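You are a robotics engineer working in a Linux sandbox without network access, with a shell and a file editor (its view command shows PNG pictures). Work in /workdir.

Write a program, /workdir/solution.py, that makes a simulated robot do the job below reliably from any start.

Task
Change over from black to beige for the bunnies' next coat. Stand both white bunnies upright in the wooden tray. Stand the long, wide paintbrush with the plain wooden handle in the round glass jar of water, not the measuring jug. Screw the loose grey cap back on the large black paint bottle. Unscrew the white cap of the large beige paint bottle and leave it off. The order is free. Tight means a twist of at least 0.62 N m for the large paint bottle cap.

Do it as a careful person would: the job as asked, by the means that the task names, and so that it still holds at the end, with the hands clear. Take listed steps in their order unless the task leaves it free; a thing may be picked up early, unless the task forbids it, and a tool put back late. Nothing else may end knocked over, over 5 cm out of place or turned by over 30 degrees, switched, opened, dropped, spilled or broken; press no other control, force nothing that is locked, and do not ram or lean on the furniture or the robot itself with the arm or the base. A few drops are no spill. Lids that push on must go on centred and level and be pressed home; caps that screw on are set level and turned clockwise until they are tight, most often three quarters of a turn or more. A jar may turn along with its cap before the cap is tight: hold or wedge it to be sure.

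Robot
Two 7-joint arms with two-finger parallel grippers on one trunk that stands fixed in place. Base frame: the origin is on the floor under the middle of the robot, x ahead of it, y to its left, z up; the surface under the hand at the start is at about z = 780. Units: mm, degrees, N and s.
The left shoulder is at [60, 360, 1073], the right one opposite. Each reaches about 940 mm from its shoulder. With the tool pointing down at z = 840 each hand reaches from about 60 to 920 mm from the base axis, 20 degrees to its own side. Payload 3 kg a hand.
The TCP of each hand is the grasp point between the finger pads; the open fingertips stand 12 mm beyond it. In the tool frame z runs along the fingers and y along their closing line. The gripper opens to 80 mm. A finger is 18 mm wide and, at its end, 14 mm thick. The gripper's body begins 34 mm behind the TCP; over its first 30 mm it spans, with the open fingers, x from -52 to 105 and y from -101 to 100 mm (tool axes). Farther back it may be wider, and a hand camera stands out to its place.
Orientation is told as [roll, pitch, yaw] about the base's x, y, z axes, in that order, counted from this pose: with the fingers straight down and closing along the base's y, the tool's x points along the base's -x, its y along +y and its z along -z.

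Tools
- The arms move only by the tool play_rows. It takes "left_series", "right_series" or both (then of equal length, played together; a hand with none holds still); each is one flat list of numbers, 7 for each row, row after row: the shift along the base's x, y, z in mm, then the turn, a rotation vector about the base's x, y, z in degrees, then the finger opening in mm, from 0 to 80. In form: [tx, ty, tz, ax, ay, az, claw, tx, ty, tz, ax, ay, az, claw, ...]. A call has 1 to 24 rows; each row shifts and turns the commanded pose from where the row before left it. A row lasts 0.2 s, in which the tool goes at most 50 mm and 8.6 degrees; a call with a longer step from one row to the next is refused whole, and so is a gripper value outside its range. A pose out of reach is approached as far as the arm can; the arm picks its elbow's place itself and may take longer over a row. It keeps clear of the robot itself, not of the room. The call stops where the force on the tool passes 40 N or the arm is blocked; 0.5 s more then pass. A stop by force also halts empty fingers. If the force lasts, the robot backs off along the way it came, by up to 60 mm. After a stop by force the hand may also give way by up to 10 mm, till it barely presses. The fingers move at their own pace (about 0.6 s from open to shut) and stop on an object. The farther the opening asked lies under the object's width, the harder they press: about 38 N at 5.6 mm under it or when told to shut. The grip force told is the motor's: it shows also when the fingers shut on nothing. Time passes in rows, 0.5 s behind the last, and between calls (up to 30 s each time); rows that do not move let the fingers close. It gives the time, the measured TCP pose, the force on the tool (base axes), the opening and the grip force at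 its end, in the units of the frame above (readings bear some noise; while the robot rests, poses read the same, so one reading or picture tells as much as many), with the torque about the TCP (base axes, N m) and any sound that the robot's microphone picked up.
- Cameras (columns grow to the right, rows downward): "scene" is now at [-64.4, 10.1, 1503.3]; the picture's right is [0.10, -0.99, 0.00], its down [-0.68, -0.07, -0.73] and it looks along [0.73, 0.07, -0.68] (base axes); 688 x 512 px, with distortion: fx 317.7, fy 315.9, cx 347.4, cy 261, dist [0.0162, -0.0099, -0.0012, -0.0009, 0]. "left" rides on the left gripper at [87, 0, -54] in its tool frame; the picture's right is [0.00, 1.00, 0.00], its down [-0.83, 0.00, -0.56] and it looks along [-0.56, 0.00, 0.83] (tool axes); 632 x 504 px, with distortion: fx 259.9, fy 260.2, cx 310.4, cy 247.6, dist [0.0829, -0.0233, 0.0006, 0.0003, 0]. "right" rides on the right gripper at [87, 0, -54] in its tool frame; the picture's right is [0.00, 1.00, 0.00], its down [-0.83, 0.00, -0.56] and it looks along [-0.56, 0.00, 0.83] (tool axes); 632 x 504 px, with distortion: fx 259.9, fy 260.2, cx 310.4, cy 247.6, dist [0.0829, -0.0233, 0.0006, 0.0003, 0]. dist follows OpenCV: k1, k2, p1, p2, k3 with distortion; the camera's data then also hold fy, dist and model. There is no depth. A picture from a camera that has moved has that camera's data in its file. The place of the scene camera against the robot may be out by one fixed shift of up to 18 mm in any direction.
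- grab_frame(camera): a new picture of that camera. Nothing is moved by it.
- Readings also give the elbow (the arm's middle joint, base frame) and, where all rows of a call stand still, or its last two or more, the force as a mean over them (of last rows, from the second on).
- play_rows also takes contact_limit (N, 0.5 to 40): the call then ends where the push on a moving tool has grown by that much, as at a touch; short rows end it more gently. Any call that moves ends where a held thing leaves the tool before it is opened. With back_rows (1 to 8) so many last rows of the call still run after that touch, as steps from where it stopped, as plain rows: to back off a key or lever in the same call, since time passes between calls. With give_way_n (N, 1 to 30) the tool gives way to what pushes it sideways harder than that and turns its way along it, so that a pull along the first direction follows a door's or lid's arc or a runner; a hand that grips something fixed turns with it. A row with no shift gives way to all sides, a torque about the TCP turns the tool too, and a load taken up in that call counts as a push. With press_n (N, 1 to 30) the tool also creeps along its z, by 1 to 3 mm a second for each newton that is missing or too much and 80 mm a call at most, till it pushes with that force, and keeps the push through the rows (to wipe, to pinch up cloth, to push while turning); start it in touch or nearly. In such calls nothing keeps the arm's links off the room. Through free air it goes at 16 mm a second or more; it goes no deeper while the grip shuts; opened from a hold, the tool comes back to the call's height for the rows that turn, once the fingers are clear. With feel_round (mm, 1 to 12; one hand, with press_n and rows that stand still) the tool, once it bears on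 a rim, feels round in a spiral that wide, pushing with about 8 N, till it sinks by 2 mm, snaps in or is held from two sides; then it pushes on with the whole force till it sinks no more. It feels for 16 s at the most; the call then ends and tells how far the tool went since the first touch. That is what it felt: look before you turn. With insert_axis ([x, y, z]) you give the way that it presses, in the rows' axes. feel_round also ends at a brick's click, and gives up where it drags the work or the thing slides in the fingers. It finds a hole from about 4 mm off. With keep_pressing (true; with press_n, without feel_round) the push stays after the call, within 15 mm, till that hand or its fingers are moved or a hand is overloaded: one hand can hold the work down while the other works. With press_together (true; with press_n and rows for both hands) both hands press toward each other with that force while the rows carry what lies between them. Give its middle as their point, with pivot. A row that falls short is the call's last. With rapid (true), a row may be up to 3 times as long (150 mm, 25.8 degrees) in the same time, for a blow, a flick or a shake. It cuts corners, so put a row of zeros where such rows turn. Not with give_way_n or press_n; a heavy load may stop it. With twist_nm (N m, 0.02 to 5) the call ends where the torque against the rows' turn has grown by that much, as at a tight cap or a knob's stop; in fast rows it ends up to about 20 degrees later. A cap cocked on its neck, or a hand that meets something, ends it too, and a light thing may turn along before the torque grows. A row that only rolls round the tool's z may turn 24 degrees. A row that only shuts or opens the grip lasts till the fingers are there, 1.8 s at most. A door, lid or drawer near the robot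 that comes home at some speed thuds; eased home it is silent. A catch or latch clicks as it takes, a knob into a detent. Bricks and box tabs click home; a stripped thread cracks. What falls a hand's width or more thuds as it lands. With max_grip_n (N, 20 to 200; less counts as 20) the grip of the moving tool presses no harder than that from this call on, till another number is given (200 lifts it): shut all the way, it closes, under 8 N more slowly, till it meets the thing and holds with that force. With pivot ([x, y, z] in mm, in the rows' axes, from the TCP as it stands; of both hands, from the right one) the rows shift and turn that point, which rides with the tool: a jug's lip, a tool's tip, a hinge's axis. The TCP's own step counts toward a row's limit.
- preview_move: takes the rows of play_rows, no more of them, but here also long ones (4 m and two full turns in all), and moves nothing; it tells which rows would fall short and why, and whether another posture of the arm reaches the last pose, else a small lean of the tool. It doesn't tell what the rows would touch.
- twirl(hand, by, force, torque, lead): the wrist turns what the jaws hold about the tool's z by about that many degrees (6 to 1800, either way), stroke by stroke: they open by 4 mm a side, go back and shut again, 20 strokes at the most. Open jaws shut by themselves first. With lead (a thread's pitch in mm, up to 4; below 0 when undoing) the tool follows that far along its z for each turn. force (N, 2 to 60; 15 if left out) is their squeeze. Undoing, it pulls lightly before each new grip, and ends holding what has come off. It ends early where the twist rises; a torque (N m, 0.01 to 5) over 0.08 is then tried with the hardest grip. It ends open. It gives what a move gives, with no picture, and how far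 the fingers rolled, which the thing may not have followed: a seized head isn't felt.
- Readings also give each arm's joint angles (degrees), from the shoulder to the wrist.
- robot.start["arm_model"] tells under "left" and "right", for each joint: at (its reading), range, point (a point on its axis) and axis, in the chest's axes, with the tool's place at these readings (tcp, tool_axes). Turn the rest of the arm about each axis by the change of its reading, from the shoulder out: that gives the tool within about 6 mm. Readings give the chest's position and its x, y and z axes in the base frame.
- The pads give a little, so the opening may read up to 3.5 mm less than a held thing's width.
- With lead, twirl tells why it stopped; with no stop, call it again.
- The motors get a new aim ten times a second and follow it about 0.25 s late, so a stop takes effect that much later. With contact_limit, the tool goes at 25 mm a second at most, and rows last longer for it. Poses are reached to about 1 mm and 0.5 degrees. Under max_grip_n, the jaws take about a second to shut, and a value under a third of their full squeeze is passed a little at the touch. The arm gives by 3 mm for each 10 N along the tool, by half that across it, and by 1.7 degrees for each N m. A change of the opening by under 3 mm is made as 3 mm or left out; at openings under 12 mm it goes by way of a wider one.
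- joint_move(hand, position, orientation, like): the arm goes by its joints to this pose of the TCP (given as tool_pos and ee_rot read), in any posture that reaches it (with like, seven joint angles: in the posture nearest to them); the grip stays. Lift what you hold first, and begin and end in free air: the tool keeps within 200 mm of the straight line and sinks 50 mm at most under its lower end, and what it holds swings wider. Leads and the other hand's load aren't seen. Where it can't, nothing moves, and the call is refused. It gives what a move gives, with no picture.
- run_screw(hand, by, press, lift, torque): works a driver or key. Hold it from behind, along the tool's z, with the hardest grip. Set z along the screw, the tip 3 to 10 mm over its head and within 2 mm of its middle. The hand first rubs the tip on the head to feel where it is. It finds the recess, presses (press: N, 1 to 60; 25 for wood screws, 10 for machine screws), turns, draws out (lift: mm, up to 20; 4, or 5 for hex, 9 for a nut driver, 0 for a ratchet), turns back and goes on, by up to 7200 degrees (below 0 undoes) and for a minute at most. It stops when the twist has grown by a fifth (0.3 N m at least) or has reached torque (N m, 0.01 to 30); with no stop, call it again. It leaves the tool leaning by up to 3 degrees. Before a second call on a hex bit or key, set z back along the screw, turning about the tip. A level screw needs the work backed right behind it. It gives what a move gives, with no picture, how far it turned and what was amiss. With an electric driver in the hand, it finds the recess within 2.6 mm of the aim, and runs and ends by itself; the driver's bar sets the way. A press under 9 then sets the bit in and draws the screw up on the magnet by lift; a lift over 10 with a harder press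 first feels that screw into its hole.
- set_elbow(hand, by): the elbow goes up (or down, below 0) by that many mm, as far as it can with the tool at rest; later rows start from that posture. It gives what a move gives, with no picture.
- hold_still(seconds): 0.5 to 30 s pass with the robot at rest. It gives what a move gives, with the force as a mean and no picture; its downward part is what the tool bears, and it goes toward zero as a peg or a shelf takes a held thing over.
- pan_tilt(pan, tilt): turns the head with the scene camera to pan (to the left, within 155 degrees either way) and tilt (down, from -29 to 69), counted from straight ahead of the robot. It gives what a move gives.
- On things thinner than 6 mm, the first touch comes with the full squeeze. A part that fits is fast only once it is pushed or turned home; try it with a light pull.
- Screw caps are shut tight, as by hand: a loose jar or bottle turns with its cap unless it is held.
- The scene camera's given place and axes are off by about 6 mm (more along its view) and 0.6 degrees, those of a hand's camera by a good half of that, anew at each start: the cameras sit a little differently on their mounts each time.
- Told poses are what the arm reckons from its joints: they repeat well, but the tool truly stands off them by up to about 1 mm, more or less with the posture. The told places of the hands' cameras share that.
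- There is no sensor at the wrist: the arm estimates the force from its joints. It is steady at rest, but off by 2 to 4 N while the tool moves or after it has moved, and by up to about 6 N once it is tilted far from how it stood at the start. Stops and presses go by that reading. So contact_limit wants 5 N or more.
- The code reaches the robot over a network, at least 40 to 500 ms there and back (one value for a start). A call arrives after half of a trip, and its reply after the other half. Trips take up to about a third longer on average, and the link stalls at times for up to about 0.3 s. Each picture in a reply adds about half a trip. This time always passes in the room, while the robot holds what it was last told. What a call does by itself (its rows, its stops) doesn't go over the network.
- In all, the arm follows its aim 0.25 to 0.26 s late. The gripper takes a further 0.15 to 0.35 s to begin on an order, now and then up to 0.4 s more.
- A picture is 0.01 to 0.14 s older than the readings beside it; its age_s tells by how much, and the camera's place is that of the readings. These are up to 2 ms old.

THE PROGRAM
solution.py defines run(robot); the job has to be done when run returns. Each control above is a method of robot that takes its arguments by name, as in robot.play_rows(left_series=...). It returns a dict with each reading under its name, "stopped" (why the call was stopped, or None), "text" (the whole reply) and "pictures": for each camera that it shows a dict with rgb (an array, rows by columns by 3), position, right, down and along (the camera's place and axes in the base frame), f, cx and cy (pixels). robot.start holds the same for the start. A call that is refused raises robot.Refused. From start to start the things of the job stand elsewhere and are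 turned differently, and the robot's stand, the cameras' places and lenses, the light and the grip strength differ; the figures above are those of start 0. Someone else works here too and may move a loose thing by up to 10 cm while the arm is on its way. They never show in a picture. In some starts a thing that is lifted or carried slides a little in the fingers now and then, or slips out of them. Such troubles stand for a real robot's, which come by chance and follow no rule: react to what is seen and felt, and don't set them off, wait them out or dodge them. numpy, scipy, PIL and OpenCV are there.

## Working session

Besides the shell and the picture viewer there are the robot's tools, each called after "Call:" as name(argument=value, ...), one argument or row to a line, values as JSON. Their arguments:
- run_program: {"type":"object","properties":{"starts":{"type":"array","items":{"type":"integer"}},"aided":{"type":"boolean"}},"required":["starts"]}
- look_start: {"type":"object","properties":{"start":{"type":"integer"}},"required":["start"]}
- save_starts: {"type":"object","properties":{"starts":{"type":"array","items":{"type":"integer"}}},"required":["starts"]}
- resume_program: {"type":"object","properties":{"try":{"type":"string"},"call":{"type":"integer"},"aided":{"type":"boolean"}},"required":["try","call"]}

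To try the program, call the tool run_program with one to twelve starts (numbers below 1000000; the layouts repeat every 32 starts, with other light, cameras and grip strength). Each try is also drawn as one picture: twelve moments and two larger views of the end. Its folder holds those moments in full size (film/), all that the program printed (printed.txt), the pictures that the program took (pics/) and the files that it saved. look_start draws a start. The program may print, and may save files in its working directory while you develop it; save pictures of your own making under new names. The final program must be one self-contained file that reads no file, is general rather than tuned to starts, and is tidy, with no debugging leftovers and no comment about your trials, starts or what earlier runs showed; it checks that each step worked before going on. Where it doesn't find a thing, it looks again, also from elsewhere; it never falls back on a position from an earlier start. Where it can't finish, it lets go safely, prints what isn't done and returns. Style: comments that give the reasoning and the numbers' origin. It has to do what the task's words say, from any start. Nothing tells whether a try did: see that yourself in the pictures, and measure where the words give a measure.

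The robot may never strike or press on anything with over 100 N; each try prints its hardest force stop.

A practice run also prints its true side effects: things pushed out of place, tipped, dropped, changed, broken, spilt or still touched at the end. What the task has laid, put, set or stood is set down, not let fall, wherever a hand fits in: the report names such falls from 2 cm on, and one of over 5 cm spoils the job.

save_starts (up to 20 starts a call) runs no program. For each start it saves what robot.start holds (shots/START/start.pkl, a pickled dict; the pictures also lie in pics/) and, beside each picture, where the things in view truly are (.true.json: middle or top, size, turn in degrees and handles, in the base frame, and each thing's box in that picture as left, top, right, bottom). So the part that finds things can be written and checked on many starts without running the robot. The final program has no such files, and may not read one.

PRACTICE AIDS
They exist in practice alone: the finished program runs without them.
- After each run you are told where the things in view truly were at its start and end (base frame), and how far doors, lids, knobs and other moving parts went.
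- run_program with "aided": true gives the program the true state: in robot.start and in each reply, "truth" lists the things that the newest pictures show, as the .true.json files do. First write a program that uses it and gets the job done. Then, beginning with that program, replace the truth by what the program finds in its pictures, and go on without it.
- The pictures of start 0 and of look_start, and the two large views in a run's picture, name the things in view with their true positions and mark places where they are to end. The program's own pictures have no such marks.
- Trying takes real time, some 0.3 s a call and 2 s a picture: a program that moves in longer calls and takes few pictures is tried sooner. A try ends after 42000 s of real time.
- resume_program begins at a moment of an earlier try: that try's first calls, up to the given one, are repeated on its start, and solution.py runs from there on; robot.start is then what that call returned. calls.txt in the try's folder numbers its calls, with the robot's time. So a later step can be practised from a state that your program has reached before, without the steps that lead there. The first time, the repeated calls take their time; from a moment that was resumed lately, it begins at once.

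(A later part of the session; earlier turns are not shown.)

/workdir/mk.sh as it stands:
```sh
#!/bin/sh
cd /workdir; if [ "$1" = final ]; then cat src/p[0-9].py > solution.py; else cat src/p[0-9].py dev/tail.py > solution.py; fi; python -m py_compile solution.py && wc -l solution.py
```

Call:
run_program(
  starts=[316,317,318,322,323],
  aided=true,
)

```text
start 316: the program ran to its end; ended at 968 s after 406 calls; force stops 0; side effects: beige paint/cap tipped; beige paint is still touched; picture: runs/045_start316/film.png
truly, at the start (base frame, mm): bunny figurine middle [709.0, 56.0, 810.0], turned 81.0 degrees; wooden tray top [325.0, 307.0, 785.0], turned -86.0 degrees; bunny figurine middle [584.0, 205.0, 810.0], turned 2.0 degrees; wide flat paintbrush middle [535.0, -256.0, 785.0], turned 82.0 degrees; rinse jar middle [260.0, -130.0, 828.0], turned -148.0 degrees; large paint bottle middle [577.0, -48.0, 851.0], turned -113.0 degrees; large paint bottle middle [353.0, 99.0, 851.0], turned -37.0 degrees; large paint bottle cap middle [353.0, 99.0, 919.0], turned -37.0 degrees; paint cup middle [645.0, -195.0, 798.0], turned -90.0 degrees; paint cup middle [663.0, -118.0, 798.0], turned -90.0 degrees; paint cup middle [625.0, -270.0, 798.0], turned -90.0 degrees; small paint bottle cap middle [810.0, -315.0, 865.0], turned -76.0 degrees; lower palette sheet middle [627.0, 140.0, 780.0], its own corners [[505.0, 276.0, 783.0], [518.0, 11.0, 781.0], [742.0, 9.0, 780.0], [735.0, 289.0, 786.0]], 100% lying open; upper palette sheet middle [631.0, 133.0, 781.0], its own corners [[504.0, 270.0, 783.0], [535.0, -14.0, 787.0], [749.0, -4.0, 785.0], [734.0, 288.0, 787.0]], 100% lying open; large paint bottle cap middle [420.0, -150.0, 792.0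], turned -90.0 degrees; small paint bottle cap middle [818.0, -383.0, 865.0], turned -91.0 degrees
truly, at the end (base frame, mm): bunny figurine middle [709.0, 56.0, 810.0], turned 81.0 degrees; wooden tray top [325.0, 307.0, 785.0], turned -86.0 degrees; bunny figurine middle [584.0, 205.0, 810.0], turned 2.0 degrees; wide flat paintbrush middle [535.0, -256.0, 785.0], turned 82.0 degrees; rinse jar middle [260.0, -130.0, 828.0], turned -148.0 degrees; large paint bottle middle [579.0, -48.0, 851.0], turned -124.0 degrees; large paint bottle middle [353.0, 101.0, 852.0], turned -30.0 degrees; wooden tray middle [325.0, 307.0, 791.0], turned -86.0 degrees; large paint bottle cap middle [579.0, -48.0, 919.0], turned -76.0 degrees; lower palette sheet middle [627.0, 140.0, 780.0], its own corners [[505.0, 276.0, 783.0], [518.0, 11.0, 781.0], [742.0, 9.0, 780.0], [735.0, 289.0, 786.0]], 100% lying open; upper palette sheet middle [631.0, 133.0, 781.0], its own corners [[504.0, 270.0, 783.0], [535.0, -14.0, 786.0], [749.0, -4.0, 785.0], [734.0, 288.0, 787.0]], 100% lying open; large paint bottle cap middle [327.0, 391.0, 797.0], turned 61.0 degrees; paint cup middle [645.0, -195.0, 798.0], turned -90.0 degrees
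truly, parts that move: banding wheel plate turns from 0 (shut) to 360 (open) degrees: 0 at the start, 0 to 0 on the way, 0 at the end; craft dryer switch slides from 0 (shut) to 12 (open) mm: 0 at the start, 0 to 0 on the way, 0 at the end
While screwing the grey cap onto the black bottle: the load slid half out of the right hand.
While screwing the grey cap onto the black bottle: the load slipped out of the right hand.
While screwing the grey cap onto the black bottle: the load slid half out of the right hand.
While screwing the grey cap onto the black bottle: the load slipped out of the right hand.
DEV CAP
time 968 cpu 160 pictures 71

start 317: the program ran to its end; ended at 678 s after 253 calls; force stops 0; side effects: black paint/cap on the floor; picture: runs/045_start317/film.png
truly, at the start (base frame, mm): bunny figurine middle [728.0, 118.0, 810.0], turned -11.0 degrees; wooden tray top [341.0, 165.0, 785.0], turned -107.0 degrees; bunny figurine middle [558.0, 208.0, 810.0], turned 172.0 degrees; wide flat paintbrush middle [535.0, -306.0, 785.0], turned 82.0 degrees; rinse jar middle [279.0, -541.0, 828.0], turned 70.0 degrees; large paint bottle middle [577.0, -98.0, 851.0], turned -112.0 degrees; large paint bottle middle [309.0, -95.0, 851.0], turned 95.0 degrees; fine paintbrush middle [753.0, -579.0, 862.0], turned 153.0 degrees; paint cup middle [625.0, -320.0, 798.0], turned -90.0 degrees; medium flat paintbrush middle [789.0, -566.0, 875.0], turned 23.0 degrees; small paint bottle cap middle [810.0, -365.0, 865.0], turned -76.0 degrees; small paint bottle cap middle [818.0, -433.0, 865.0], turned -91.0 degrees; small paint bottle cap middle [810.0, -501.0, 865.0], turned -106.0 degrees; small flat paintbrush middle [772.0, -599.0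, 866.0], turned -98.0 degrees; wooden stir stick middle [725.0, -400.0, 781.0], turned -86.0 degrees; paint cup middle [645.0, -245.0, 798.0], turned -90.0 degrees
truly, at the end (base frame, mm): bunny figurine middle [728.0, 118.0, 810.0], turned -11.0 degrees; wooden tray top [341.0, 165.0, 785.0], turned -107.0 degrees; bunny figurine middle [558.0, 208.0, 810.0], turned 172.0 degrees; wide flat paintbrush middle [535.0, -306.0, 785.0], turned 82.0 degrees; rinse jar middle [279.0, -541.0, 828.0], turned 70.0 degrees; large paint bottle middle [579.0, -98.0, 851.0], turned -112.0 degrees; large paint bottle middle [309.0, -95.0, 851.0], turned 95.0 degrees; fine paintbrush middle [753.0, -579.0, 862.0], turned 153.0 degrees; small flat paintbrush middle [772.0, -599.0, 866.0], turned -98.0 degrees; cleaning rag middle [583.0, -637.0, 781.0], its own corners [[491.0, -558.0, 781.0], [503.0, -725.0, 781.0], [670.0, -714.0, 783.0], [658.0, -547.0, 781.0]], 100% lying open; sponge middle [740.0, -685.0, 796.0]; medium flat paintbrush middle [789.0, -566.0, 875.0], turned 23.0 degrees; brush pot middle [770.0, -580.0, 832.0], turned -90.0 degrees; small paint bottle cap middle [810.0, -501.0, 865.0], turned -106.0 degrees; small paint bottle middle [810.0, -501.0, 823.0], turned -106.0 degrees; banding wheel plate middle [600.0, 445.0, 820.0], turned to 0.0 degrees (shut 0.0, open 360.0)
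truly, parts that move: banding wheel plate turns from 0 (shut) to 360 (open) degrees: 0 at the start, 0 to 0 on the way, 0 at the end; craft dryer switch slides from 0 (shut) to 12 (open) mm: 0 at the start, 0 to 0 on the way, 0 at the end
While screwing the grey cap onto the black bottle: the load slipped out of the right hand.
While screwing the grey cap onto the black bottle: the grey cap was not found.
While screwing the grey cap onto the black bottle: the grey cap was not found.
While screwing the grey cap onto the black bottle: the grey cap was not found.
DEV CAP
time 678 cpu 171 pictures 83

start 318: the program ran to its end; ended at 1383 s after 489 calls; force stops 0; side effects: beige paint/cap tipped; black paint/cap was dropped, not set down; beige paint/cap was dropped, not set down; picture: runs/045_start318/film.png
truly, at the start (base frame, mm): bunny figurine middle [721.0, 179.0, 810.0], turned -61.0 degrees; wooden tray top [440.0, 445.0, 785.0], turned 125.0 degrees; bunny figurine middle [801.0, 220.0, 810.0], turned -17.0 degrees; wide flat paintbrush middle [635.0, -206.0, 785.0], turned 82.0 degrees; rinse jar middle [501.0, -198.0, 828.0], turned 85.0 degrees; large paint bottle middle [677.0, 2.0, 851.0], turned -113.0 degrees; large paint bottle middle [571.0, 127.0, 851.0], turned -21.0 degrees; large paint bottle cap middle [571.0, 127.0, 919.0], turned -21.0 degrees; wooden tray middle [440.0, 445.0, 791.0], turned 125.0 degrees; lower palette sheet middle [727.0, 190.0, 780.0], its own corners [[605.0, 326.0, 783.0], [618.0, 61.0, 781.0], [842.0, 59.0, 780.0], [835.0, 339.0, 786.0]], 100% lying open; large paint bottle cap middle [520.0, -100.0, 792.0], turned -90.0 degrees; upper palette sheet middle [731.0, 183.0, 781.0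], its own corners [[604.0, 320.0, 783.0], [635.0, 36.0, 786.0], [849.0, 46.0, 785.0], [834.0, 338.0, 787.0]], 100% lying open; banding wheel plate middle [700.0, 545.0, 820.0], turned to 0.0 degrees (shut 0.0, open 360.0); banding wheel middle [700.0, 545.0, 797.0], turned -90.0 degrees; paint cup middle [725.0, -220.0, 798.0], turned -90.0 degrees; paint cup middle [745.0, -145.0, 798.0], turned -90.0 degrees
truly, at the end (base frame, mm): bunny figurine middle [721.0, 179.0, 810.0], turned -61.0 degrees; wooden tray top [440.0, 445.0, 785.0], turned 125.0 degrees; bunny figurine middle [801.0, 220.0, 810.0], turned -17.0 degrees; wide flat paintbrush middle [623.0, -203.0, 785.0], turned 76.0 degrees; rinse jar middle [501.0, -198.0, 828.0], turned 85.0 degrees; large paint bottle middle [678.0, 3.0, 851.0], turned -118.0 degrees; large paint bottle middle [570.0, 127.0, 851.0], turned -20.0 degrees; large paint bottle cap middle [441.0, 241.0, 792.0], turned -35.0 degrees; wooden tray middle [440.0, 445.0, 791.0], turned 125.0 degrees; large paint bottle cap middle [678.0, 3.0, 919.0], turned -38.0 degrees; lower palette sheet middle [727.0, 190.0, 780.0], its own corners [[605.0, 326.0, 783.0], [618.0, 61.0, 781.0], [842.0, 59.0, 780.0], [835.0, 339.0, 786.0]], 100% lying open; upper palette sheet middle [731.0, 183.0, 781.0], its own corners [[604.0, 320.0, 783.0], [635.0, 36.0, 786.0], [849.0, 46.0, 785.0], [834.0, 338.0, 787.0]], 100% lying open; cleaning rag middle [683.0, -537.0, 781.0], its own corners [[591.0, -458.0, 781.0], [603.0, -625.0, 781.0], [770.0, -614.0, 783.0], [758.0, -448.0, 781.0]], 100% lying open; paint cup middle [763.0, -68.0, 798.0], turned -90.0 degrees
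truly, parts that move: banding wheel plate turns from 0 (shut) to 360 (open) degrees: 0 at the start, 0 to 0 on the way, 0 at the end
While screwing the grey cap onto the black bottle: the load slipped out of the right hand.
While screwing the grey cap onto the black bottle: the load slid half out of the right hand.
While screwing the grey cap onto the black bottle: the load slipped out of the right hand.
While taking the white cap off the beige bottle: the load slipped out of the right hand.
DEV CAP
time 1382 cpu 225 pictures 90

start 322: the program ran to its end; ended at 806 s after 330 calls; force stops 0; side effects: black paint/cap was dropped, not set down; beige paint/cap was dropped, not set down; picture: runs/045_start322/film.png
truly, at the start (base frame, mm): bunny figurine middle [568.0, 249.0, 810.0], turned -151.0 degrees; wooden tray top [385.0, 612.0, 785.0], turned -83.0 degrees; bunny figurine middle [621.0, 352.0, 810.0], turned 143.0 degrees; wide flat paintbrush middle [535.0, -156.0, 785.0], turned 82.0 degrees; rinse jar middle [430.0, -345.0, 828.0], turned 29.0 degrees; large paint bottle middle [577.0, 52.0, 851.0], turned -113.0 degrees; large paint bottle middle [459.0, 253.0, 851.0], turned 132.0 degrees; large paint bottle cap middle [459.0, 253.0, 919.0], turned 132.0 degrees; paint cup middle [663.0, -18.0, 798.0], turned -90.0 degrees; paint cup middle [645.0, -95.0, 798.0], turned -90.0 degrees; paint cup middle [625.0, -170.0, 798.0], turned -90.0 degrees; small paint bottle cap middle [810.0, -215.0, 865.0], turned -76.0 degrees; large paint bottle cap middle [420.0, -50.0, 792.0], turned -90.0 degrees; lower palette sheet middle [627.0, 241.0, 780.0], its own corners [[505.0, 376.0, 783.0], [519.0, 111.0, 781.0], [743.0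, 110.0, 780.0], [734.0, 390.0, 787.0]], 100% lying open; upper palette sheet middle [631.0, 234.0, 781.0], its own corners [[504.0, 370.0, 783.0], [536.0, 87.0, 787.0], [749.0, 97.0, 785.0], [733.0, 389.0, 787.0]], 100% lying open; small paint bottle middle [810.0, -215.0, 823.0], turned -76.0 degrees
truly, at the end (base frame, mm): bunny figurine middle [568.0, 249.0, 810.0], turned -151.0 degrees; wooden tray top [385.0, 612.0, 785.0], turned -83.0 degrees; bunny figurine middle [621.0, 352.0, 810.0], turned 143.0 degrees; wide flat paintbrush middle [535.0, -156.0, 785.0], turned 82.0 degrees; rinse jar middle [430.0, -345.0, 828.0], turned 29.0 degrees; large paint bottle middle [578.0, 52.0, 851.0], turned -118.0 degrees; large paint bottle middle [459.0, 252.0, 851.0], turned 134.0 degrees; wooden tray middle [385.0, 612.0, 791.0], turned -83.0 degrees; banding wheel plate middle [600.0, 595.0, 820.0], turned to 0.0 degrees (shut 0.0, open 360.0); cleaning rag middle [583.0, -487.0, 781.0], its own corners [[491.0, -408.0, 781.0], [503.0, -575.0, 781.0], [670.0, -564.0, 783.0], [658.0, -398.0, 781.0]], 100% lying open; banding wheel middle [600.0, 595.0, 797.0], turned -90.0 degrees; fine paintbrush middle [753.0, -429.0, 862.0], turned 153.0 degrees; small flat paintbrush middle [772.0, -449.0, 866.0], turned -98.0 degrees; large paint bottle cap middle [447.0, 167.0, 792.0], turned -51.0 degrees; sponge middle [740.0, -535.0, 796.0]; medium flat paintbrush middle [789.0, -416.0, 875.0], turned 23.0 degrees
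truly, parts that move: banding wheel plate turns from 0 (shut) to 360 (open) degrees: 0 at the start, 0 to 0 on the way, 0 at the end
While screwing the grey cap onto the black bottle: the load slipped out of the right hand.
While taking the white cap off the beige bottle: the load slipped out of the right hand.
All done.
time 806 cpu 123 pictures 62

start 323: the program ran to its end; ended at 1108 s after 448 calls; force stops 0; side effects: beige paint/cap was dropped, not set down; black paint/cap was dropped, not set down; picture: runs/045_start323/film.png
truly, at the start (base frame, mm): bunny figurine middle [667.0, -1.0, 810.0], turned -15.0 degrees; wooden tray top [397.0, 268.0, 785.0], turned -82.0 degrees; bunny figurine middle [590.0, 157.0, 810.0], turned 5.0 degrees; wide flat paintbrush middle [535.0, -306.0, 785.0], turned 82.0 degrees; rinse jar middle [415.0, -467.0, 828.0], turned -95.0 degrees; large paint bottle middle [577.0, -98.0, 851.0], turned -112.0 degrees; large paint bottle middle [449.0, 28.0, 851.0], turned 144.0 degrees; large paint bottle cap middle [449.0, 28.0, 919.0], turned 144.0 degrees; lower palette sheet middle [627.0, 90.0, 780.0], its own corners [[505.0, 226.0, 783.0], [518.0, -39.0, 781.0], [742.0, -41.0, 780.0], [735.0, 240.0, 786.0]], 100% lying open; upper palette sheet middle [631.0, 83.0, 781.0], its own corners [[504.0, 220.0, 783.0], [535.0, -63.0, 787.0], [749.0, -54.0, 786.0], [734.0, 238.0, 787.0]], 100% lying open; banding wheel plate middle [600.0, 445.0, 820.0], turned to 0.0 degrees (shut 0.0, open 360.0); wooden tray middle [397.0, 268.0, 791.0], turned -82.0 degrees; large paint bottle cap middle [420.0, -200.0, 792.0], turned -90.0 degrees; banding wheel middle [600.0, 445.0, 797.0], turned -90.0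 degrees; paint cup middle [625.0, -320.0, 798.0], turned -90.0 degrees; paint cup middle [645.0, -245.0, 798.0], turned -90.0 degrees
truly, at the end (base frame, mm): bunny figurine middle [667.0, -1.0, 810.0], turned -15.0 degrees; wooden tray top [397.0, 268.0, 785.0], turned -82.0 degrees; bunny figurine middle [590.0, 157.0, 810.0], turned 5.0 degrees; wide flat paintbrush middle [535.0, -306.0, 785.0], turned 82.0 degrees; rinse jar middle [415.0, -467.0, 828.0], turned -95.0 degrees; large paint bottle middle [577.0, -98.0, 851.0], turned -113.0 degrees; large paint bottle middle [448.0, 29.0, 851.0], turned 144.0 degrees; banding wheel plate middle [600.0, 445.0, 820.0], turned to 0.0 degrees (shut 0.0, open 360.0); banding wheel middle [600.0, 445.0, 797.0], turned -90.0 degrees; wooden tray middle [397.0, 268.0, 791.0], turned -82.0 degrees; cleaning rag middle [583.0, -637.0, 781.0], its own corners [[491.0, -558.0, 781.0], [503.0, -725.0, 781.0], [670.0, -714.0, 783.0], [658.0, -547.0, 781.0]], 100% lying open; craft dryer middle [630.0, 644.0, 809.0], turned -135.0 degrees; paint cup middle [625.0, -320.0, 798.0], turned -90.0 degrees; fine paintbrush middle [753.0, -579.0, 862.0], turned 153.0 degrees; small flat paintbrush middle [772.0, -599.0, 866.0], turned -98.0 degrees; medium flat paintbrush middle [789.0, -566.0, 875.0], turned 23.0 degrees
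truly, parts that move: banding wheel plate turns from 0 (shut) to 360 (open) degrees: 0 at the start, 0 to 0 on the way, 0 at the end; craft dryer switch slides from 0 (shut) to 12 (open) mm: 0 at the start, 0 to 0 on the way, 0 at the end
While screwing the grey cap onto the black bottle: the load slipped out of the right hand.
While taking the white cap off the beige bottle: the load slipped out of the left hand.
All done.
time 1108 cpu 186 pictures 78
```

```bash
cd /workdir && for s in 316 318; do echo "== $s"; grep "DROP\|TRUE large paint bottle cap\|TROUBLE\|inspect grey\|inspect white\|grasp \|SLID\|ACROSS" runs/045_start$s/log.txt | grep -v " 9[12][0-9] yaw" | sed 's/|.*//; s/large paint bottle //; s/[A-Z]*_CAP//g; s/  */ /g; s/the load //' | cut -c1-90 | awk '/TRUE/{l=$0;next}{if(l)print l;l="";print}'; done
```

```text
== 316
 0.0 TRUE cap 420 -150 792 yaw -90.0 tilt 0
 91.9 inspect grey cap (420 -151 780 y0 r0 c0.92 e0.72) err 0.2 -0.8
 124.3 grasp -1 ('right', '0 0 16', 'cost 0')
 148.9 TRUE cap 419 -150 818 yaw -90.0 tilt 0
 148.9 TROUBLE slid half out of the right hand
 150.9 TRUE cap 437 -146 796 yaw 122.0 tilt 171
 150.9 TROUBLE slipped out of the right hand
 176.8 TRUE cap 447 -149 792 yaw 100.0 tilt 180
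 285.3 inspect grey cap (446 -150 780 y0 r2 c0.81 e0.88) err -0.8 -1.0
 285.3 grasp -inf None
 285.3 grasp -37 ('right', '-4 0 6', 'cost 2')
 337.4 TRUE cap 424 -250 805 yaw -150.0 tilt 90
 352.7 inspect grey cap (423 -251 780 y122 r1 c0.89 e0.74) err 3.9 -11.0
 352.7 grasp -inf None
 352.7 grasp -8 ('right', '-4 0 16', 'cost 0')
 405.1 TRUE cap 422 -243 792 yaw 126.0 tilt 0
 424.3 inspect grey cap (422 -243 780 y0 r0 c0.88 e0.82) err 0.2 -0.3
 465.3 grasp -4 ('right', '0 0 16', 'cost 0')
 493.4 TRUE cap 422 -243 817 yaw 125.0 tilt 0
 493.4 TROUBLE slid half out of the right hand
 494.7 TRUE cap 435 -242 792 yaw 123.0 tilt 0
 494.7 TROUBLE slipped out of the right hand
 614.4 inspect grey cap (434 -243 780 y0 r0 c0.88 e0.81) err 0.5 -0.8
 654.7 grasp -3 ('right', '0 0 16', 'cost 0')
 963.6 TRUE cap 357 150 993 yaw 101.0 tilt 0
 963.6 DROP 2
 965.3 TRUE cap 327 391 797 yaw 61.0 tilt 180
 965.3 TROUBLE slipped out of the left hand
== 318
 0.0 TRUE cap 520 -100 792 yaw -90.0 tilt 0
 125.2 inspect grey cap (521 -100 780 y0 r0 c0.93 e0.89) err 0.8 -0.5
 164.9 grasp -7 ('right', '0 0 16', 'cost 0')
 192.3 TRUE cap 662 -9 994 yaw -79.0 tilt 0
 192.3 DROP 0
 194.5 TRUE cap 623 -34 792 yaw -46.0 tilt 180
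 194.5 TROUBLE slipped out of the right hand
 329.6 inspect grey cap (624 -34 780 y0 r2 c0.94 e1.04) err 0.5 -0.5
 329.6 grasp -inf None
 329.6 grasp -45 ('right', '-4 0 6', 'cost 2')
 367.9 TRUE cap 623 -34 956 yaw -46.0 tilt 180
 367.9 TROUBLE slid half out of the right hand
 375.0 TRUE cap 585 -107 792 yaw 125.0 tilt 180
 376.7 TROUBLE slipped out of the right hand
 510.5 inspect grey cap (585 -107 780 y0 r2 c0.90 e1.00) err 0.0 -0.2
 510.5 grasp -inf None
 510.5 grasp -50 ('right', '-4 0 4', 'cost 0')
 569.0 TRUE cap 424 -2 806 yaw -120.0 tilt 90
 599.1 inspect grey cap (424 -1 780 y150 r1 c0.75 e0.92) err 8.1 -6.3
 599.1 grasp -inf None
 599.1 grasp -1 ('right', '-5 0 16', 'cost 1')
 674.7 TRUE cap 427 1 792 yaw -95.0 tilt 0
 706.8 inspect grey cap (428 1 780 y0 r0 c0.92 e0.82) err 1.0 -0.1
 749.9 grasp -0 ('right', '0 0 16', 'cost 0')
1083.9 TRUE cap 565 108 996 yaw 124.0 tilt 0
1083.9 DROP 0
1086.1 TRUE cap 515 78 806 yaw -60.0 tilt 90
1086.1 TROUBLE slipped out of the right hand
1207.4 inspect white cap (514 80 780 y30 r1 c0.45 e0.95) err -10.4 -5.8
1207.4 grasp -inf None
1207.4 grasp -45 ('left', '-5 0 16', 'cost 9')
1263.2 inspect white cap (514 80 780 y30 r1 c0.45 e0.96) err -10.1 -5.6
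1263.2 grasp -inf None
1263.2 grasp -45 ('left', '-5 0 16', 'cost 9')
1322.3 TRUE cap 409 168 805 yaw -30.0 tilt 90
1339.5 inspect white cap (408 170 780 y58 r1 c0.45 e0.77) err -5.7 -9.5
1339.5 grasp -inf None
1339.5 grasp -6 ('left', '-5 0 16', 'cost 0')
1380.3 TRUE cap 408 169 830 yaw -33.0 tilt 90
1380.3 TROUBLE slid half out of the left hand
```

```bash
cd /workdir && ./mk.sh final && awk 'length>105{print FILENAME":"FNR": "$0}' src/p*.py; grep -n "truth\|open(\|pickle\|print(" solution.py; python3 -c "import solution" && cp solution.py dev/final_v1.py && md5sum solution.py
```

```text
1816 solution.py
1808:            print(f"While {title}: {trouble}.")
1816:    print("Not done: " + "; ".join(undone) + "." if undone else "All done.")
f3ea07bbd83b2b48987e5a3be6f682e4  solution.py
```

Call:
run_program(
  starts=[324,325,326,327,328,329,330,331,332,333],
)

```text
start 324: the program ran to its end; ended at 875 s after 372 calls; force stops 0; side effects: none; picture: runs/046_start324/film.png
truly, at the start (base frame, mm): bunny figurine middle [677.0, 251.0, 810.0], turned -164.0 degrees; wooden tray top [500.0, 294.0, 785.0], turned -75.0 degrees; bunny figurine middle [721.0, 110.0, 810.0], turned -62.0 degrees; wide flat paintbrush middle [685.0, -256.0, 785.0], turned 82.0 degrees; rinse jar middle [546.0, -267.0, 828.0], turned 15.0 degrees; large paint bottle middle [727.0, -48.0, 851.0], turned -113.0 degrees; large paint bottle middle [415.0, -143.0, 851.0], turned -141.0 degrees; large paint bottle cap middle [415.0, -143.0, 919.0], turned -141.0 degrees; large paint bottle cap middle [570.0, -150.0, 792.0], turned -90.0 degrees; paint cup middle [775.0, -270.0, 798.0], turned -90.0 degrees; paint cup middle [795.0, -195.0, 798.0], turned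 -90.0 degrees; wooden tray middle [500.0, 294.0, 791.0], turned -75.0 degrees
truly, at the end (base frame, mm): bunny figurine middle [519.0, 239.0, 815.0], turned 4.0 degrees; wooden tray top [500.0, 294.0, 785.0], turned -75.0 degrees; bunny figurine middle [484.0, 351.0, 815.0], turned -125.0 degrees; wide flat paintbrush middle [508.0, -268.0, 892.0], turned 0.0 degrees; rinse jar middle [546.0, -267.0, 828.0], turned 15.0 degrees; large paint bottle middle [728.0, -48.0, 851.0], turned -113.0 degrees; large paint bottle middle [415.0, -143.0, 851.0], turned -141.0 degrees; large paint bottle cap middle [500.0, -376.0, 792.0], turned -83.0 degrees; wooden tray middle [500.0, 294.0, 791.0], turned -75.0 degrees; banding wheel plate middle [750.0, 495.0, 820.0], turned to 0.0 degrees (shut 0.0, open 360.0); cleaning rag middle [733.0, -587.0, 781.0], its own corners [[641.0, -508.0, 781.0], [653.0, -675.0, 781.0], [820.0, -664.0, 783.0], [808.0, -498.0, 781.0]], 100% lying open; banding wheel middle [750.0, 495.0, 797.0], turned -90.0 degrees
truly, parts that move: banding wheel plate turns from 0 (shut) to 360 (open) degrees: 0 at the start, 0 to 0 on the way, 0 at the end
All done.

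start 325: the program ran to its end; ended at 943 s after 438 calls; force stops 0; side effects: none; picture: runs/046_start325/film.png
truly, at the start (base frame, mm): bunny figurine middle [517.0, 264.0, 810.0], turned -72.0 degrees; wooden tray top [339.0, 423.0, 785.0], turned 103.0 degrees; bunny figurine middle [672.0, 135.0, 792.0], turned -52.0 degrees; wide flat paintbrush middle [535.0, -256.0, 785.0], turned 82.0 degrees; rinse jar middle [302.0, -138.0, 828.0], turned -124.0 degrees; large paint bottle middle [577.0, -48.0, 851.0], turned -112.0 degrees; large paint bottle middle [298.0, -11.0, 851.0], turned 110.0 degrees; large paint bottle cap middle [298.0, -11.0, 919.0], turned 110.0 degrees; large paint bottle cap middle [420.0, -150.0, 792.0], turned -90.0 degrees; paint cup middle [625.0, -270.0, 798.0], turned -90.0 degrees; paint cup middle [645.0, -195.0, 798.0], turned -90.0 degrees; banding wheel plate middle [600.0, 495.0, 820.0], turned to 0.0 degrees (shut 0.0, open 360.0); paint cup middle [663.0, -118.0, 798.0], turned -90.0 degrees; upper palette sheet middle [637.0, 143.0, 781.0], its own corners [[501.0, 270.0, 780.0], [552.0, -10.0, 787.0], [764.0, 14.0, 785.0], [728.0, 304.0, 792.0]], 100% lying open; lower palette sheet middle [627.0, 140.0, 780.0], its own corners [[505.0, 276.0, 780.0], [518.0, 11.0, 781.0], [742.0, 9.0, 780.0], [735.0, 290.0, 785.0]], 100% lying open; banding wheel middle [600.0, 495.0, 797.0], turned -90.0 degrees
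truly, at the end (base frame, mm): bunny figurine middle [353.0, 364.0, 815.0], turned -4.0 degrees; wooden tray top [339.0, 423.0, 785.0], turned 103.0 degrees; bunny figurine middle [323.0, 480.0, 815.0], turned -155.0 degrees; wide flat paintbrush middle [272.0, -161.0, 892.0], turned 39.0 degrees; rinse jar middle [302.0, -138.0, 828.0], turned -124.0 degrees; large paint bottle middle [578.0, -47.0, 851.0], turned -113.0 degrees; large paint bottle middle [297.0, -14.0, 851.0], turned 119.0 degrees; wooden tray middle [339.0, 423.0, 791.0], turned 103.0 degrees; banding wheel plate middle [600.0, 495.0, 820.0], turned to 0.0 degrees (shut 0.0, open 360.0); banding wheel middle [600.0, 495.0, 797.0], turned -90.0 degrees; cleaning rag middle [583.0, -587.0, 781.0], its own corners [[491.0, -508.0, 781.0], [503.0, -675.0, 781.0], [670.0, -664.0, 783.0], [658.0, -497.0, 781.0]], 100% lying open; large paint bottle cap middle [423.0, -222.0, 792.0], turned 79.0 degrees; fine paintbrush middle [753.0, -529.0, 862.0], turned 153.0 degrees; craft dryer middle [630.0, 694.0, 809.0], turned -135.0 degrees; small flat paintbrush middle [772.0, -549.0, 866.0], turned -98.0 degrees; paint cup middle [625.0, -270.0, 798.0], turned -90.0 degrees
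truly, parts that move: banding wheel plate turns from 0 (shut) to 360 (open) degrees: 0 at the start, 0 to 0 on the way, 0 at the end; craft dryer switch slides from 0 (shut) to 12 (open) mm: 0 at the start, 0 to 0 on the way, 0 at the end
All done.

start 326: the program ran to its end; ended at 810 s after 382 calls; force stops 1, the hardest at 40 N; side effects: none; picture: runs/046_start326/film.png
truly, at the start (base frame, mm): bunny figurine middle [691.0, 177.0, 810.0], turned 90.0 degrees; wooden tray top [460.0, 350.0, 785.0], turned -90.0 degrees; bunny figurine middle [750.0, 118.0, 810.0], turned 91.0 degrees; wide flat paintbrush middle [635.0, -256.0, 785.0], turned 82.0 degrees; rinse jar middle [500.0, -310.0, 828.0], turned -90.0 degrees; large paint bottle middle [677.0, -48.0, 851.0], turned -113.0 degrees; large paint bottle middle [480.0, 40.0, 851.0], turned -90.0 degrees; large paint bottle cap middle [480.0, 40.0, 919.0], turned -90.0 degrees; paint cup middle [725.0, -270.0, 798.0], turned -90.0 degrees; paint cup middle [745.0, -195.0, 798.0], turned -90.0 degrees; large paint bottle cap middle [520.0, -150.0, 792.0], turned -90.0 degrees; small paint bottle cap middle [910.0, -315.0, 865.0], turned -76.0 degrees; wooden stir stick middle [825.0, -350.0, 781.0], turned -86.0 degrees; paint cup middle [763.0, -118.0, 798.0], turned -90.0 degrees; small paint bottle cap middle [918.0, -383.0, 865.0], turned -91.0 degrees; wooden tray middle [460.0, 350.0, 791.0], turned -90.0 degrees
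truly, at the end (base frame, mm): bunny figurine middle [459.0, 288.0, 815.0], turned -176.0 degrees; wooden tray top [460.0, 350.0, 785.0], turned -90.0 degrees; bunny figurine middle [460.0, 410.0, 815.0], turned -156.0 degrees; wide flat paintbrush middle [462.0, -312.0, 892.0], turned 1.0 degrees; rinse jar middle [500.0, -310.0, 828.0], turned -90.0 degrees; large paint bottle middle [678.0, -49.0, 851.0], turned -112.0 degrees; large paint bottle middle [479.0, 40.0, 851.0], turned -89.0 degrees; wooden tray middle [460.0, 350.0, 791.0], turned -90.0 degrees; banding wheel plate middle [700.0, 495.0, 820.0], turned to 0.0 degrees (shut 0.0, open 360.0); banding wheel middle [700.0, 495.0, 797.0], turned -90.0 degrees; cleaning rag middle [683.0, -587.0, 781.0], its own corners [[591.0, -508.0, 781.0], [603.0, -675.0, 781.0], [770.0, -664.0, 783.0], [758.0, -498.0, 781.0]], 100% lying open
truly, parts that move: banding wheel plate turns from 0 (shut) to 360 (open) degrees: 0 at the start, 0 to 0 on the way, 0 at the end
All done.

start 327: the program ran to its end; ended at 941 s after 379 calls; force stops 0; side effects: none; picture: runs/046_start327/film.png
truly, at the start (base frame, mm): bunny figurine middle [612.0, 322.0, 810.0], turned -88.0 degrees; wooden tray top [430.0, 326.0, 785.0], turned 84.0 degrees; bunny figurine middle [712.0, 242.0, 810.0], turned 126.0 degrees; wide flat paintbrush middle [585.0, -156.0, 785.0], turned 82.0 degrees; rinse jar middle [329.0, -145.0, 828.0], turned -171.0 degrees; large paint bottle middle [627.0, 52.0, 851.0], turned -112.0 degrees; large paint bottle middle [508.0, 96.0, 851.0], turned 62.0 degrees; large paint bottle cap middle [508.0, 96.0, 919.0], turned 62.0 degrees; small paint bottle cap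 middle [860.0, -215.0, 865.0], turned -76.0 degrees; small paint bottle cap middle [868.0, -283.0, 865.0], turned -91.0 degrees; paint cup middle [675.0, -170.0, 798.0], turned -90.0 degrees; fine paintbrush middle [803.0, -429.0, 862.0], turned 153.0 degrees; small paint bottle cap middle [860.0, -351.0, 865.0], turned -106.0 degrees; medium flat paintbrush middle [839.0, -416.0, 875.0], turned 23.0 degrees; wooden tray middle [430.0, 326.0, 791.0], turned 84.0 degrees; paint cup middle [695.0, -95.0, 798.0], turned -90.0 degrees
truly, at the end (base frame, mm): bunny figurine middle [437.0, 385.0, 815.0], turned 176.0 degrees; wooden tray top [430.0, 326.0, 785.0], turned 84.0 degrees; bunny figurine middle [424.0, 267.0, 815.0], turned 145.0 degrees; wide flat paintbrush middle [291.0, -146.0, 892.0], turned 0.0 degrees; rinse jar middle [329.0, -145.0, 828.0], turned -171.0 degrees; large paint bottle middle [627.0, 52.0, 851.0], turned -114.0 degrees; large paint bottle middle [508.0, 96.0, 851.0], turned 62.0 degrees; wooden tray middle [430.0, 326.0, 791.0], turned 84.0 degrees; banding wheel plate middle [650.0, 595.0, 820.0], turned to 0.0 degrees (shut 0.0, open 360.0); cleaning rag middle [633.0, -487.0, 781.0], its own corners [[541.0, -408.0, 781.0], [553.0, -575.0, 781.0], [720.0, -564.0, 783.0], [708.0, -397.0, 781.0]], 100% lying open; banding wheel middle [650.0, 595.0, 797.0], turned -90.0 degrees; fine paintbrush middle [803.0, -429.0, 862.0], turned 153.0 degrees
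truly, parts that move: banding wheel plate turns from 0 (shut) to 360 (open) degrees: 0 at the start, 0 to 0 on the way, 0 at the end
All done.

start 328: the program ran to its end; ended at 1175 s after 514 calls; force stops 0; side effects: none; picture: runs/046_start328/film.png
truly, at the start (base frame, mm): bunny figurine middle [572.0, 118.0, 810.0], turned -178.0 degrees; wooden tray top [384.0, 193.0, 785.0], turned 68.0 degrees; bunny figurine middle [600.0, 54.0, 810.0], turned 11.0 degrees; wide flat paintbrush middle [585.0, -306.0, 785.0], turned 82.0 degrees; rinse jar middle [409.0, -366.0, 828.0], turned 109.0 degrees; large paint bottle middle [627.0, -98.0, 851.0], turned -112.0 degrees; large paint bottle middle [332.0, -181.0, 851.0], turned -104.0 degrees; paint cup middle [675.0, -320.0, 798.0], turned -90.0 degrees; large paint bottle cap middle [332.0, -181.0, 919.0], turned -104.0 degrees; fine paintbrush middle [803.0, -579.0, 862.0], turned 153.0 degrees; lower palette sheet middle [677.0, 90.0, 780.0], its own corners [[555.0, 226.0, 783.0], [568.0, -39.0, 781.0], [792.0, -41.0, 780.0], [785.0, 240.0, 786.0]], 100% lying open; paint cup middle [695.0, -245.0, 798.0], turned -90.0 degrees; upper palette sheet middle [681.0, 83.0, 781.0], its own corners [[554.0, 220.0, 783.0], [585.0, -63.0, 787.0], [799.0, -54.0, 786.0], [784.0, 238.0, 787.0]], 100% lying open; small paint bottle cap middle [860.0, -365.0, 865.0], turned -76.0 degrees; large paint bottle cap middle [470.0, -200.0, 792.0], turned -90.0 degrees; small paint bottle cap middle [868.0, -433.0, 865.0], turned -91.0 degrees
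truly, at the end (base frame, mm): bunny figurine middle [365.0, 137.0, 815.0], turned 49.0 degrees; wooden tray top [384.0, 193.0, 785.0], turned 68.0 degrees; bunny figurine middle [407.0, 248.0, 815.0], turned 177.0 degrees; wide flat paintbrush middle [371.0, -366.0, 892.0], turned -1.0 degrees; rinse jar middle [409.0, -366.0, 828.0], turned 109.0 degrees; large paint bottle middle [628.0, -98.0, 851.0], turned -111.0 degrees; large paint bottle middle [331.0, -202.0, 851.0], turned -55.0 degrees; banding wheel plate middle [650.0, 445.0, 820.0], turned to 0.0 degrees (shut 0.0, open 360.0); banding wheel middle [650.0, 445.0, 797.0], turned -90.0 degrees; cleaning rag middle [633.0, -637.0, 781.0], its own corners [[541.0, -558.0, 781.0], [553.0, -725.0, 781.0], [720.0, -714.0, 783.0], [708.0, -547.0, 781.0]], 100% lying open; craft dryer middle [680.0, 644.0, 809.0], turned -135.0 degrees; wooden tray middle [384.0, 193.0, 791.0], turned 68.0 degrees; paint cup middle [675.0, -320.0, 798.0], turned -90.0 degrees; craft dryer switch middle [720.0, 661.0, 829.0], slid to 0.0 (shut 0.0, open 12.0); fine paintbrush middle [803.0, -579.0, 862.0], turned 153.0 degrees
truly, parts that move: banding wheel plate turns from 0 (shut) to 360 (open) degrees: 0 at the start, 0 to 0 on the way, 0 at the end; craft dryer switch slides from 0 (shut) to 12 (open) mm: 0 at the start, 0 to 0 on the way, 0 at the end
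While taking the white cap off the beige bottle: the load slid half out of the left hand.
While taking the white cap off the beige bottle: the load slipped out of the left hand.
All done.

start 329: the program ran to its end; ended at 889 s after 376 calls; force stops 0; side effects: none; picture: runs/046_start329/film.png
truly, at the start (base frame, mm): bunny figurine middle [634.0, 241.0, 810.0], turned 64.0 degrees; wooden tray top [420.0, 331.0, 785.0], turned -107.0 degrees; bunny figurine middle [665.0, 153.0, 810.0], turned -60.0 degrees; wide flat paintbrush middle [635.0, -256.0, 785.0], turned 82.0 degrees; rinse jar middle [396.0, -517.0, 828.0], turned 65.0 degrees; large paint bottle middle [677.0, -48.0, 851.0], turned -112.0 degrees; large paint bottle middle [421.0, -74.0, 851.0], turned 135.0 degrees; large paint bottle cap middle [421.0, -74.0, 919.0], turned 135.0 degrees; large paint bottle cap middle [520.0, -150.0, 792.0], turned -90.0 degrees; lower palette sheet middle [727.0, 140.0, 780.0], its own corners [[605.0, 276.0, 782.0], [618.0, 11.0, 781.0], [842.0, 9.0, 780.0], [835.0, 289.0, 787.0]], 100% lying open; upper palette sheet middle [731.0, 133.0, 781.0], its own corners [[605.0, 270.0, 781.0], [635.0, -13.0, 787.0], [849.0, -5.0, 785.0], [834.0, 287.0, 787.0]], 100% lying open; paint cup middle [725.0, -270.0, 798.0], turned -90.0 degrees; paint cup middle [745.0, -195.0, 798.0], turned -90.0 degrees
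truly, at the end (base frame, mm): bunny figurine middle [440.0, 388.0, 815.0], turned -8.0 degrees; wooden tray top [420.0, 331.0, 785.0], turned -108.0 degrees; bunny figurine middle [402.0, 272.0, 815.0], turned -155.0 degrees; wide flat paintbrush middle [358.0, -515.0, 892.0], turned -1.0 degrees; rinse jar middle [396.0, -517.0, 828.0], turned 65.0 degrees; large paint bottle middle [676.0, -48.0, 851.0], turned -114.0 degrees; large paint bottle middle [420.0, -74.0, 851.0], turned 135.0 degrees; wooden tray middle [420.0, 331.0, 791.0], turned -108.0 degrees; banding wheel plate middle [700.0, 495.0, 820.0], turned to 0.0 degrees (shut 0.0, open 360.0); large paint bottle cap middle [475.0, -225.0, 792.0], turned -81.0 degrees; banding wheel middle [700.0, 495.0, 797.0], turned -90.0 degrees; cleaning rag middle [683.0, -587.0, 781.0], its own corners [[591.0, -508.0, 781.0], [603.0, -675.0, 781.0], [770.0, -664.0, 783.0], [758.0, -497.0, 781.0]], 100% lying open
truly, parts that move: banding wheel plate turns from 0 (shut) to 360 (open) degrees: 0 at the start, 0 to 0 on the way, 0 at the end
All done.

start 330: the program ran to its end; ended at 999 s after 386 calls; force stops 0; side effects: none; picture: runs/046_start330/film.png
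truly, at the start (base frame, mm): bunny figurine middle [634.0, 17.0, 810.0], turned 128.0 degrees; wooden tray top [334.0, 212.0, 785.0], turned -91.0 degrees; bunny figurine middle [688.0, 184.0, 810.0], turned 151.0 degrees; wide flat paintbrush middle [585.0, -356.0, 785.0], turned 82.0 degrees; rinse jar middle [325.0, -542.0, 828.0], turned -164.0 degrees; large paint bottle middle [627.0, -148.0, 851.0], turned -112.0 degrees; large paint bottle middle [463.0, 118.0, 851.0], turned 31.0 degrees; large paint bottle cap middle [463.0, 118.0, 919.0], turned 30.0 degrees; large paint bottle cap middle [470.0, -250.0, 792.0], turned -90.0 degrees; paint cup middle [675.0, -370.0, 798.0], turned -90.0 degrees; paint cup middle [695.0, -295.0, 798.0], turned -90.0 degrees; lower palette sheet middle [678.0, 41.0, 780.0], its own corners [[557.0, 178.0, 783.0], [568.0, -87.0, 781.0], [792.0, -90.0, 780.0], [787.0, 190.0, 786.0]], 100% lying open; upper palette sheet middle [682.0, 35.0, 781.0], its own corners [[556.0, 172.0, 783.0], [584.0, -111.0, 787.0], [798.0, -104.0, 785.0], [786.0, 188.0, 786.0]], 100% lying open; paint cup middle [713.0, -218.0, 798.0], turned -90.0 degrees
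truly, at the end (base frame, mm): bunny figurine middle [334.0, 275.0, 815.0], turned 138.0 degrees; wooden tray top [334.0, 212.0, 785.0], turned -91.0 degrees; bunny figurine middle [333.0, 151.0, 815.0], turned 175.0 degrees; wide flat paintbrush middle [287.0, -541.0, 892.0], turned 0.0 degrees; rinse jar middle [325.0, -542.0, 828.0], turned -164.0 degrees; large paint bottle middle [627.0, -147.0, 851.0], turned -114.0 degrees; large paint bottle middle [463.0, 118.0, 851.0], turned 31.0 degrees; large paint bottle cap middle [476.0, 275.0, 792.0], turned 56.0 degrees; banding wheel plate middle [650.0, 395.0, 820.0], turned to 0.0 degrees (shut 0.0, open 360.0); banding wheel middle [650.0, 395.0, 797.0], turned -90.0 degrees; craft dryer middle [680.0, 594.0, 809.0], turned -135.0 degrees; paint cup middle [675.0, -370.0, 798.0], turned -90.0 degrees; wooden tray middle [334.0, 212.0, 791.0], turned -91.0 degrees; cleaning rag middle [633.0, -687.0, 781.0], its own corners [[541.0, -608.0, 781.0], [553.0, -775.0, 781.0], [720.0, -764.0, 783.0], [708.0, -597.0, 781.0]], 100% lying open; large paint bottle cap middle [627.0, -147.0, 919.0], turned 158.0 degrees; paint cup middle [695.0, -295.0, 798.0], turned -90.0 degrees
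truly, parts that move: banding wheel plate turns from 0 (shut) to 360 (open) degrees: 0 at the start, 0 to 0 on the way, 0 at the end; craft dryer switch slides from 0 (shut) to 12 (open) mm: 0 at the start, 0 to 0 on the way, 0 at the end; glue gun trigger turns from 0 (shut) to 22 (open) degrees: -0 at the start, -0 to -0 on the way, -0 at the end; glue gun switch slides from 0 (shut) to 10 (open) mm: 0 at the start, 0 to 0 on the way, 0 at the end
All done.

start 331: the program ran to its end; ended at 1947 s after 651 calls; force stops 0; side effects: none; picture: runs/046_start331/film.png
truly, at the start (base frame, mm): bunny figurine middle [840.0, 209.0, 810.0], turned 27.0 degrees; wooden tray top [497.0, 571.0, 785.0], turned 62.0 degrees; bunny figurine middle [736.0, 132.0, 810.0], turned -7.0 degrees; wide flat paintbrush middle [685.0, -206.0, 785.0], turned 82.0 degrees; rinse jar middle [566.0, -193.0, 828.0], turned -97.0 degrees; large paint bottle middle [727.0, 2.0, 851.0], turned -113.0 degrees; large paint bottle middle [513.0, -27.0, 851.0], turned 28.0 degrees; large paint bottle cap middle [513.0, -27.0, 919.0], turned 28.0 degrees; large paint bottle cap middle [570.0, -100.0, 792.0], turned -90.0 degrees; paint cup middle [775.0, -220.0, 798.0], turned -90.0 degrees; paint cup middle [795.0, -145.0, 798.0], turned -90.0 degrees; paint cup middle [813.0, -68.0, 798.0], turned -90.0 degrees; wooden tray middle [497.0, 571.0, 791.0], turned 62.0 degrees; lower palette sheet middle [777.0, 190.0, 780.0], its own corners [[655.0, 326.0, 783.0], [668.0, 61.0, 781.0], [892.0, 59.0, 780.0], [885.0, 339.0, 786.0]], 100% lying open; small paint bottle cap middle [960.0, -265.0, 865.0], turned -76.0 degrees; upper palette sheet middle [781.0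, 183.0, 781.0], its own corners [[654.0, 320.0, 783.0], [685.0, 36.0, 786.0], [899.0, 46.0, 785.0], [884.0, 338.0, 787.0]], 100% lying open
truly, at the end (base frame, mm): bunny figurine middle [469.0, 518.0, 815.0], turned 142.0 degrees; wooden tray top [497.0, 571.0, 785.0], turned 62.0 degrees; bunny figurine middle [526.0, 624.0, 815.0], turned 114.0 degrees; wide flat paintbrush middle [528.0, -195.0, 892.0], turned -2.0 degrees; rinse jar middle [566.0, -193.0, 828.0], turned -97.0 degrees; large paint bottle middle [727.0, 2.0, 851.0], turned -114.0 degrees; large paint bottle middle [513.0, -28.0, 851.0], turned 31.0 degrees; wooden tray middle [497.0, 571.0, 791.0], turned 62.0 degrees; large paint bottle cap middle [448.0, -199.0, 792.0], turned 24.0 degrees; banding wheel plate middle [750.0, 545.0, 820.0], turned to 0.0 degrees (shut 0.0, open 360.0); cleaning rag middle [733.0, -537.0, 781.0], its own corners [[641.0, -458.0, 781.0], [653.0, -625.0, 781.0], [820.0, -614.0, 783.0], [808.0, -448.0, 781.0]], 100% lying open; banding wheel middle [750.0, 545.0, 797.0], turned -90.0 degrees
truly, parts that move: banding wheel plate turns from 0 (shut) to 360 (open) degrees: 0 at the start, 0 to 0 on the way, 0 at the end; craft dryer switch slides from 0 (shut) to 12 (open) mm: 0 at the start, 0 to 0 on the way, 0 at the end
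While standing the bunnies in the tray: the load slid half out of the left hand.
While standing the bunnies in the tray: the load slipped out of the left hand.
While screwing the grey cap onto the black bottle: the load did not touch down where it should.
All done.

start 332: the program ran to its end; ended at 1178 s after 463 calls; force stops 1, the hardest at 40 N; side effects: none; picture: runs/046_start332/film.png
truly, at the start (base frame, mm): bunny figurine middle [584.0, -27.0, 810.0], turned 32.0 degrees; wooden tray top [327.0, 323.0, 785.0], turned 114.0 degrees; bunny figurine middle [538.0, 136.0, 810.0], turned -173.0 degrees; wide flat paintbrush middle [535.0, -356.0, 785.0], turned 82.0 degrees; rinse jar middle [362.0, -442.0, 828.0], turned -91.0 degrees; large paint bottle middle [577.0, -148.0, 851.0], turned -112.0 degrees; large paint bottle middle [334.0, -19.0, 851.0], turned 103.0 degrees; large paint bottle cap middle [334.0, -19.0, 919.0], turned 103.0 degrees; paint cup middle [625.0, -370.0, 798.0], turned -90.0 degrees; paint cup middle [645.0, -295.0, 798.0], turned -90.0 degrees; small paint bottle cap middle [810.0, -415.0, 865.0], turned -76.0 degrees; large paint bottle cap middle [420.0, -250.0, 792.0], turned -90.0 degrees; paint cup middle [663.0, -218.0, 798.0], turned -90.0 degrees; small paint bottle cap middle [818.0, -483.0, 865.0], turned -91.0 degrees; wooden stir stick middle [725.0, -450.0, 781.0], turned -86.0 degrees; small paint bottle middle [810.0, -415.0, 823.0], turned -76.0 degrees
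truly, at the end (base frame, mm): bunny figurine middle [303.0, 378.0, 815.0], turned -33.0 degrees; wooden tray top [327.0, 323.0, 785.0], turned 114.0 degrees; bunny figurine middle [352.0, 269.0, 815.0], turned -154.0 degrees; wide flat paintbrush middle [324.0, -441.0, 892.0], turned 0.0 degrees; rinse jar middle [362.0, -442.0, 828.0], turned -91.0 degrees; large paint bottle middle [577.0, -148.0, 851.0], turned -114.0 degrees; large paint bottle middle [334.0, -19.0, 851.0], turned 104.0 degrees; banding wheel plate middle [600.0, 395.0, 820.0], turned to 0.0 degrees (shut 0.0, open 360.0); wooden tray middle [327.0, 323.0, 791.0], turned 114.0 degrees; banding wheel middle [600.0, 395.0, 797.0], turned -90.0 degrees; craft dryer middle [630.0, 594.0, 809.0], turned -135.0 degrees; paint cup middle [625.0, -370.0, 798.0], turned -90.0 degrees; craft dryer switch middle [670.0, 611.0, 829.0], slid to 0.0 (shut 0.0, open 12.0); cleaning rag middle [583.0, -687.0, 781.0], its own corners [[491.0, -608.0, 781.0], [503.0, -775.0, 781.0], [670.0, -764.0, 783.0], [658.0, -597.0, 781.0]], 100% lying open; fine paintbrush middle [753.0, -629.0, 862.0], turned 153.0 degrees; paint cup middle [645.0, -295.0, 798.0], turned -90.0 degrees
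truly, parts that move: banding wheel plate turns from 0 (shut) to 360 (open) degrees: 0 at the start, 0 to 0 on the way, 0 at the end; craft dryer switch slides from 0 (shut) to 12 (open) mm: 0 at the start, 0 to 0 on the way, 0 at the end
While screwing the grey cap onto the black bottle: the load slid half out of the right hand.
While screwing the grey cap onto the black bottle: the load slipped out of the right hand.
All done.

start 333: the program ran to its end; ended at 839 s after 376 calls; force stops 0; side effects: none; picture: runs/046_start333/film.png
truly, at the start (base frame, mm): bunny figurine middle [701.0, 229.0, 810.0], turned 145.0 degrees; wooden tray top [383.0, 430.0, 785.0], turned -104.0 degrees; bunny figurine middle [599.0, 133.0, 810.0], turned -153.0 degrees; wide flat paintbrush middle [585.0, -256.0, 785.0], turned 82.0 degrees; rinse jar middle [351.0, -361.0, 828.0], turned 75.0 degrees; large paint bottle middle [627.0, -48.0, 851.0], turned -112.0 degrees; large paint bottle middle [516.0, 126.0, 851.0], turned 108.0 degrees; large paint bottle cap middle [516.0, 126.0, 919.0], turned 108.0 degrees; paint cup middle [675.0, -270.0, 798.0], turned -90.0 degrees; paint cup middle [695.0, -195.0, 798.0], turned -90.0 degrees; banding wheel plate middle [650.0, 495.0, 820.0], turned to 0.0 degrees (shut 0.0, open 360.0); small paint bottle cap middle [860.0, -315.0, 865.0], turned -76.0 degrees; small paint bottle cap middle [868.0, -383.0, 865.0], turned -91.0 degrees; large paint bottle cap middle [470.0, -150.0, 792.0], turned -90.0 degrees; paint cup middle [713.0, -118.0, 798.0], turned -90.0 degrees; banding wheel middle [650.0, 495.0, 797.0], turned -90.0 degrees
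truly, at the end (base frame, mm): bunny figurine middle [397.0, 488.0, 815.0], turned 173.0 degrees; wooden tray top [383.0, 430.0, 785.0], turned -104.0 degrees; bunny figurine middle [369.0, 372.0, 815.0], turned -157.0 degrees; wide flat paintbrush middle [312.0, -360.0, 892.0], turned 3.0 degrees; rinse jar middle [351.0, -361.0, 828.0], turned 75.0 degrees; large paint bottle middle [628.0, -47.0, 851.0], turned -113.0 degrees; large paint bottle middle [516.0, 126.0, 851.0], turned 108.0 degrees; wooden tray middle [383.0, 430.0, 791.0], turned -104.0 degrees; banding wheel plate middle [650.0, 495.0, 820.0], turned to 0.0 degrees (shut 0.0, open 360.0); banding wheel middle [650.0, 495.0, 797.0], turned -90.0 degrees; cleaning rag middle [633.0, -587.0, 781.0], its own corners [[541.0, -508.0, 781.0], [553.0, -675.0, 781.0], [720.0, -664.0, 783.0], [708.0, -497.0, 781.0]], 100% lying open; craft dryer middle [680.0, 694.0, 809.0], turned -135.0 degrees; fine paintbrush middle [803.0, -529.0, 862.0], turned 153.0 degrees; paint cup middle [675.0, -270.0, 798.0], turned -90.0 degrees
truly, parts that move: banding wheel plate turns from 0 (shut) to 360 (open) degrees: 0 at the start, 0 to 0 on the way, 0 at the end; craft dryer switch slides from 0 (shut) to 12 (open) mm: 0 at the start, 0 to 0 on the way, 0 at the end
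All done.
```

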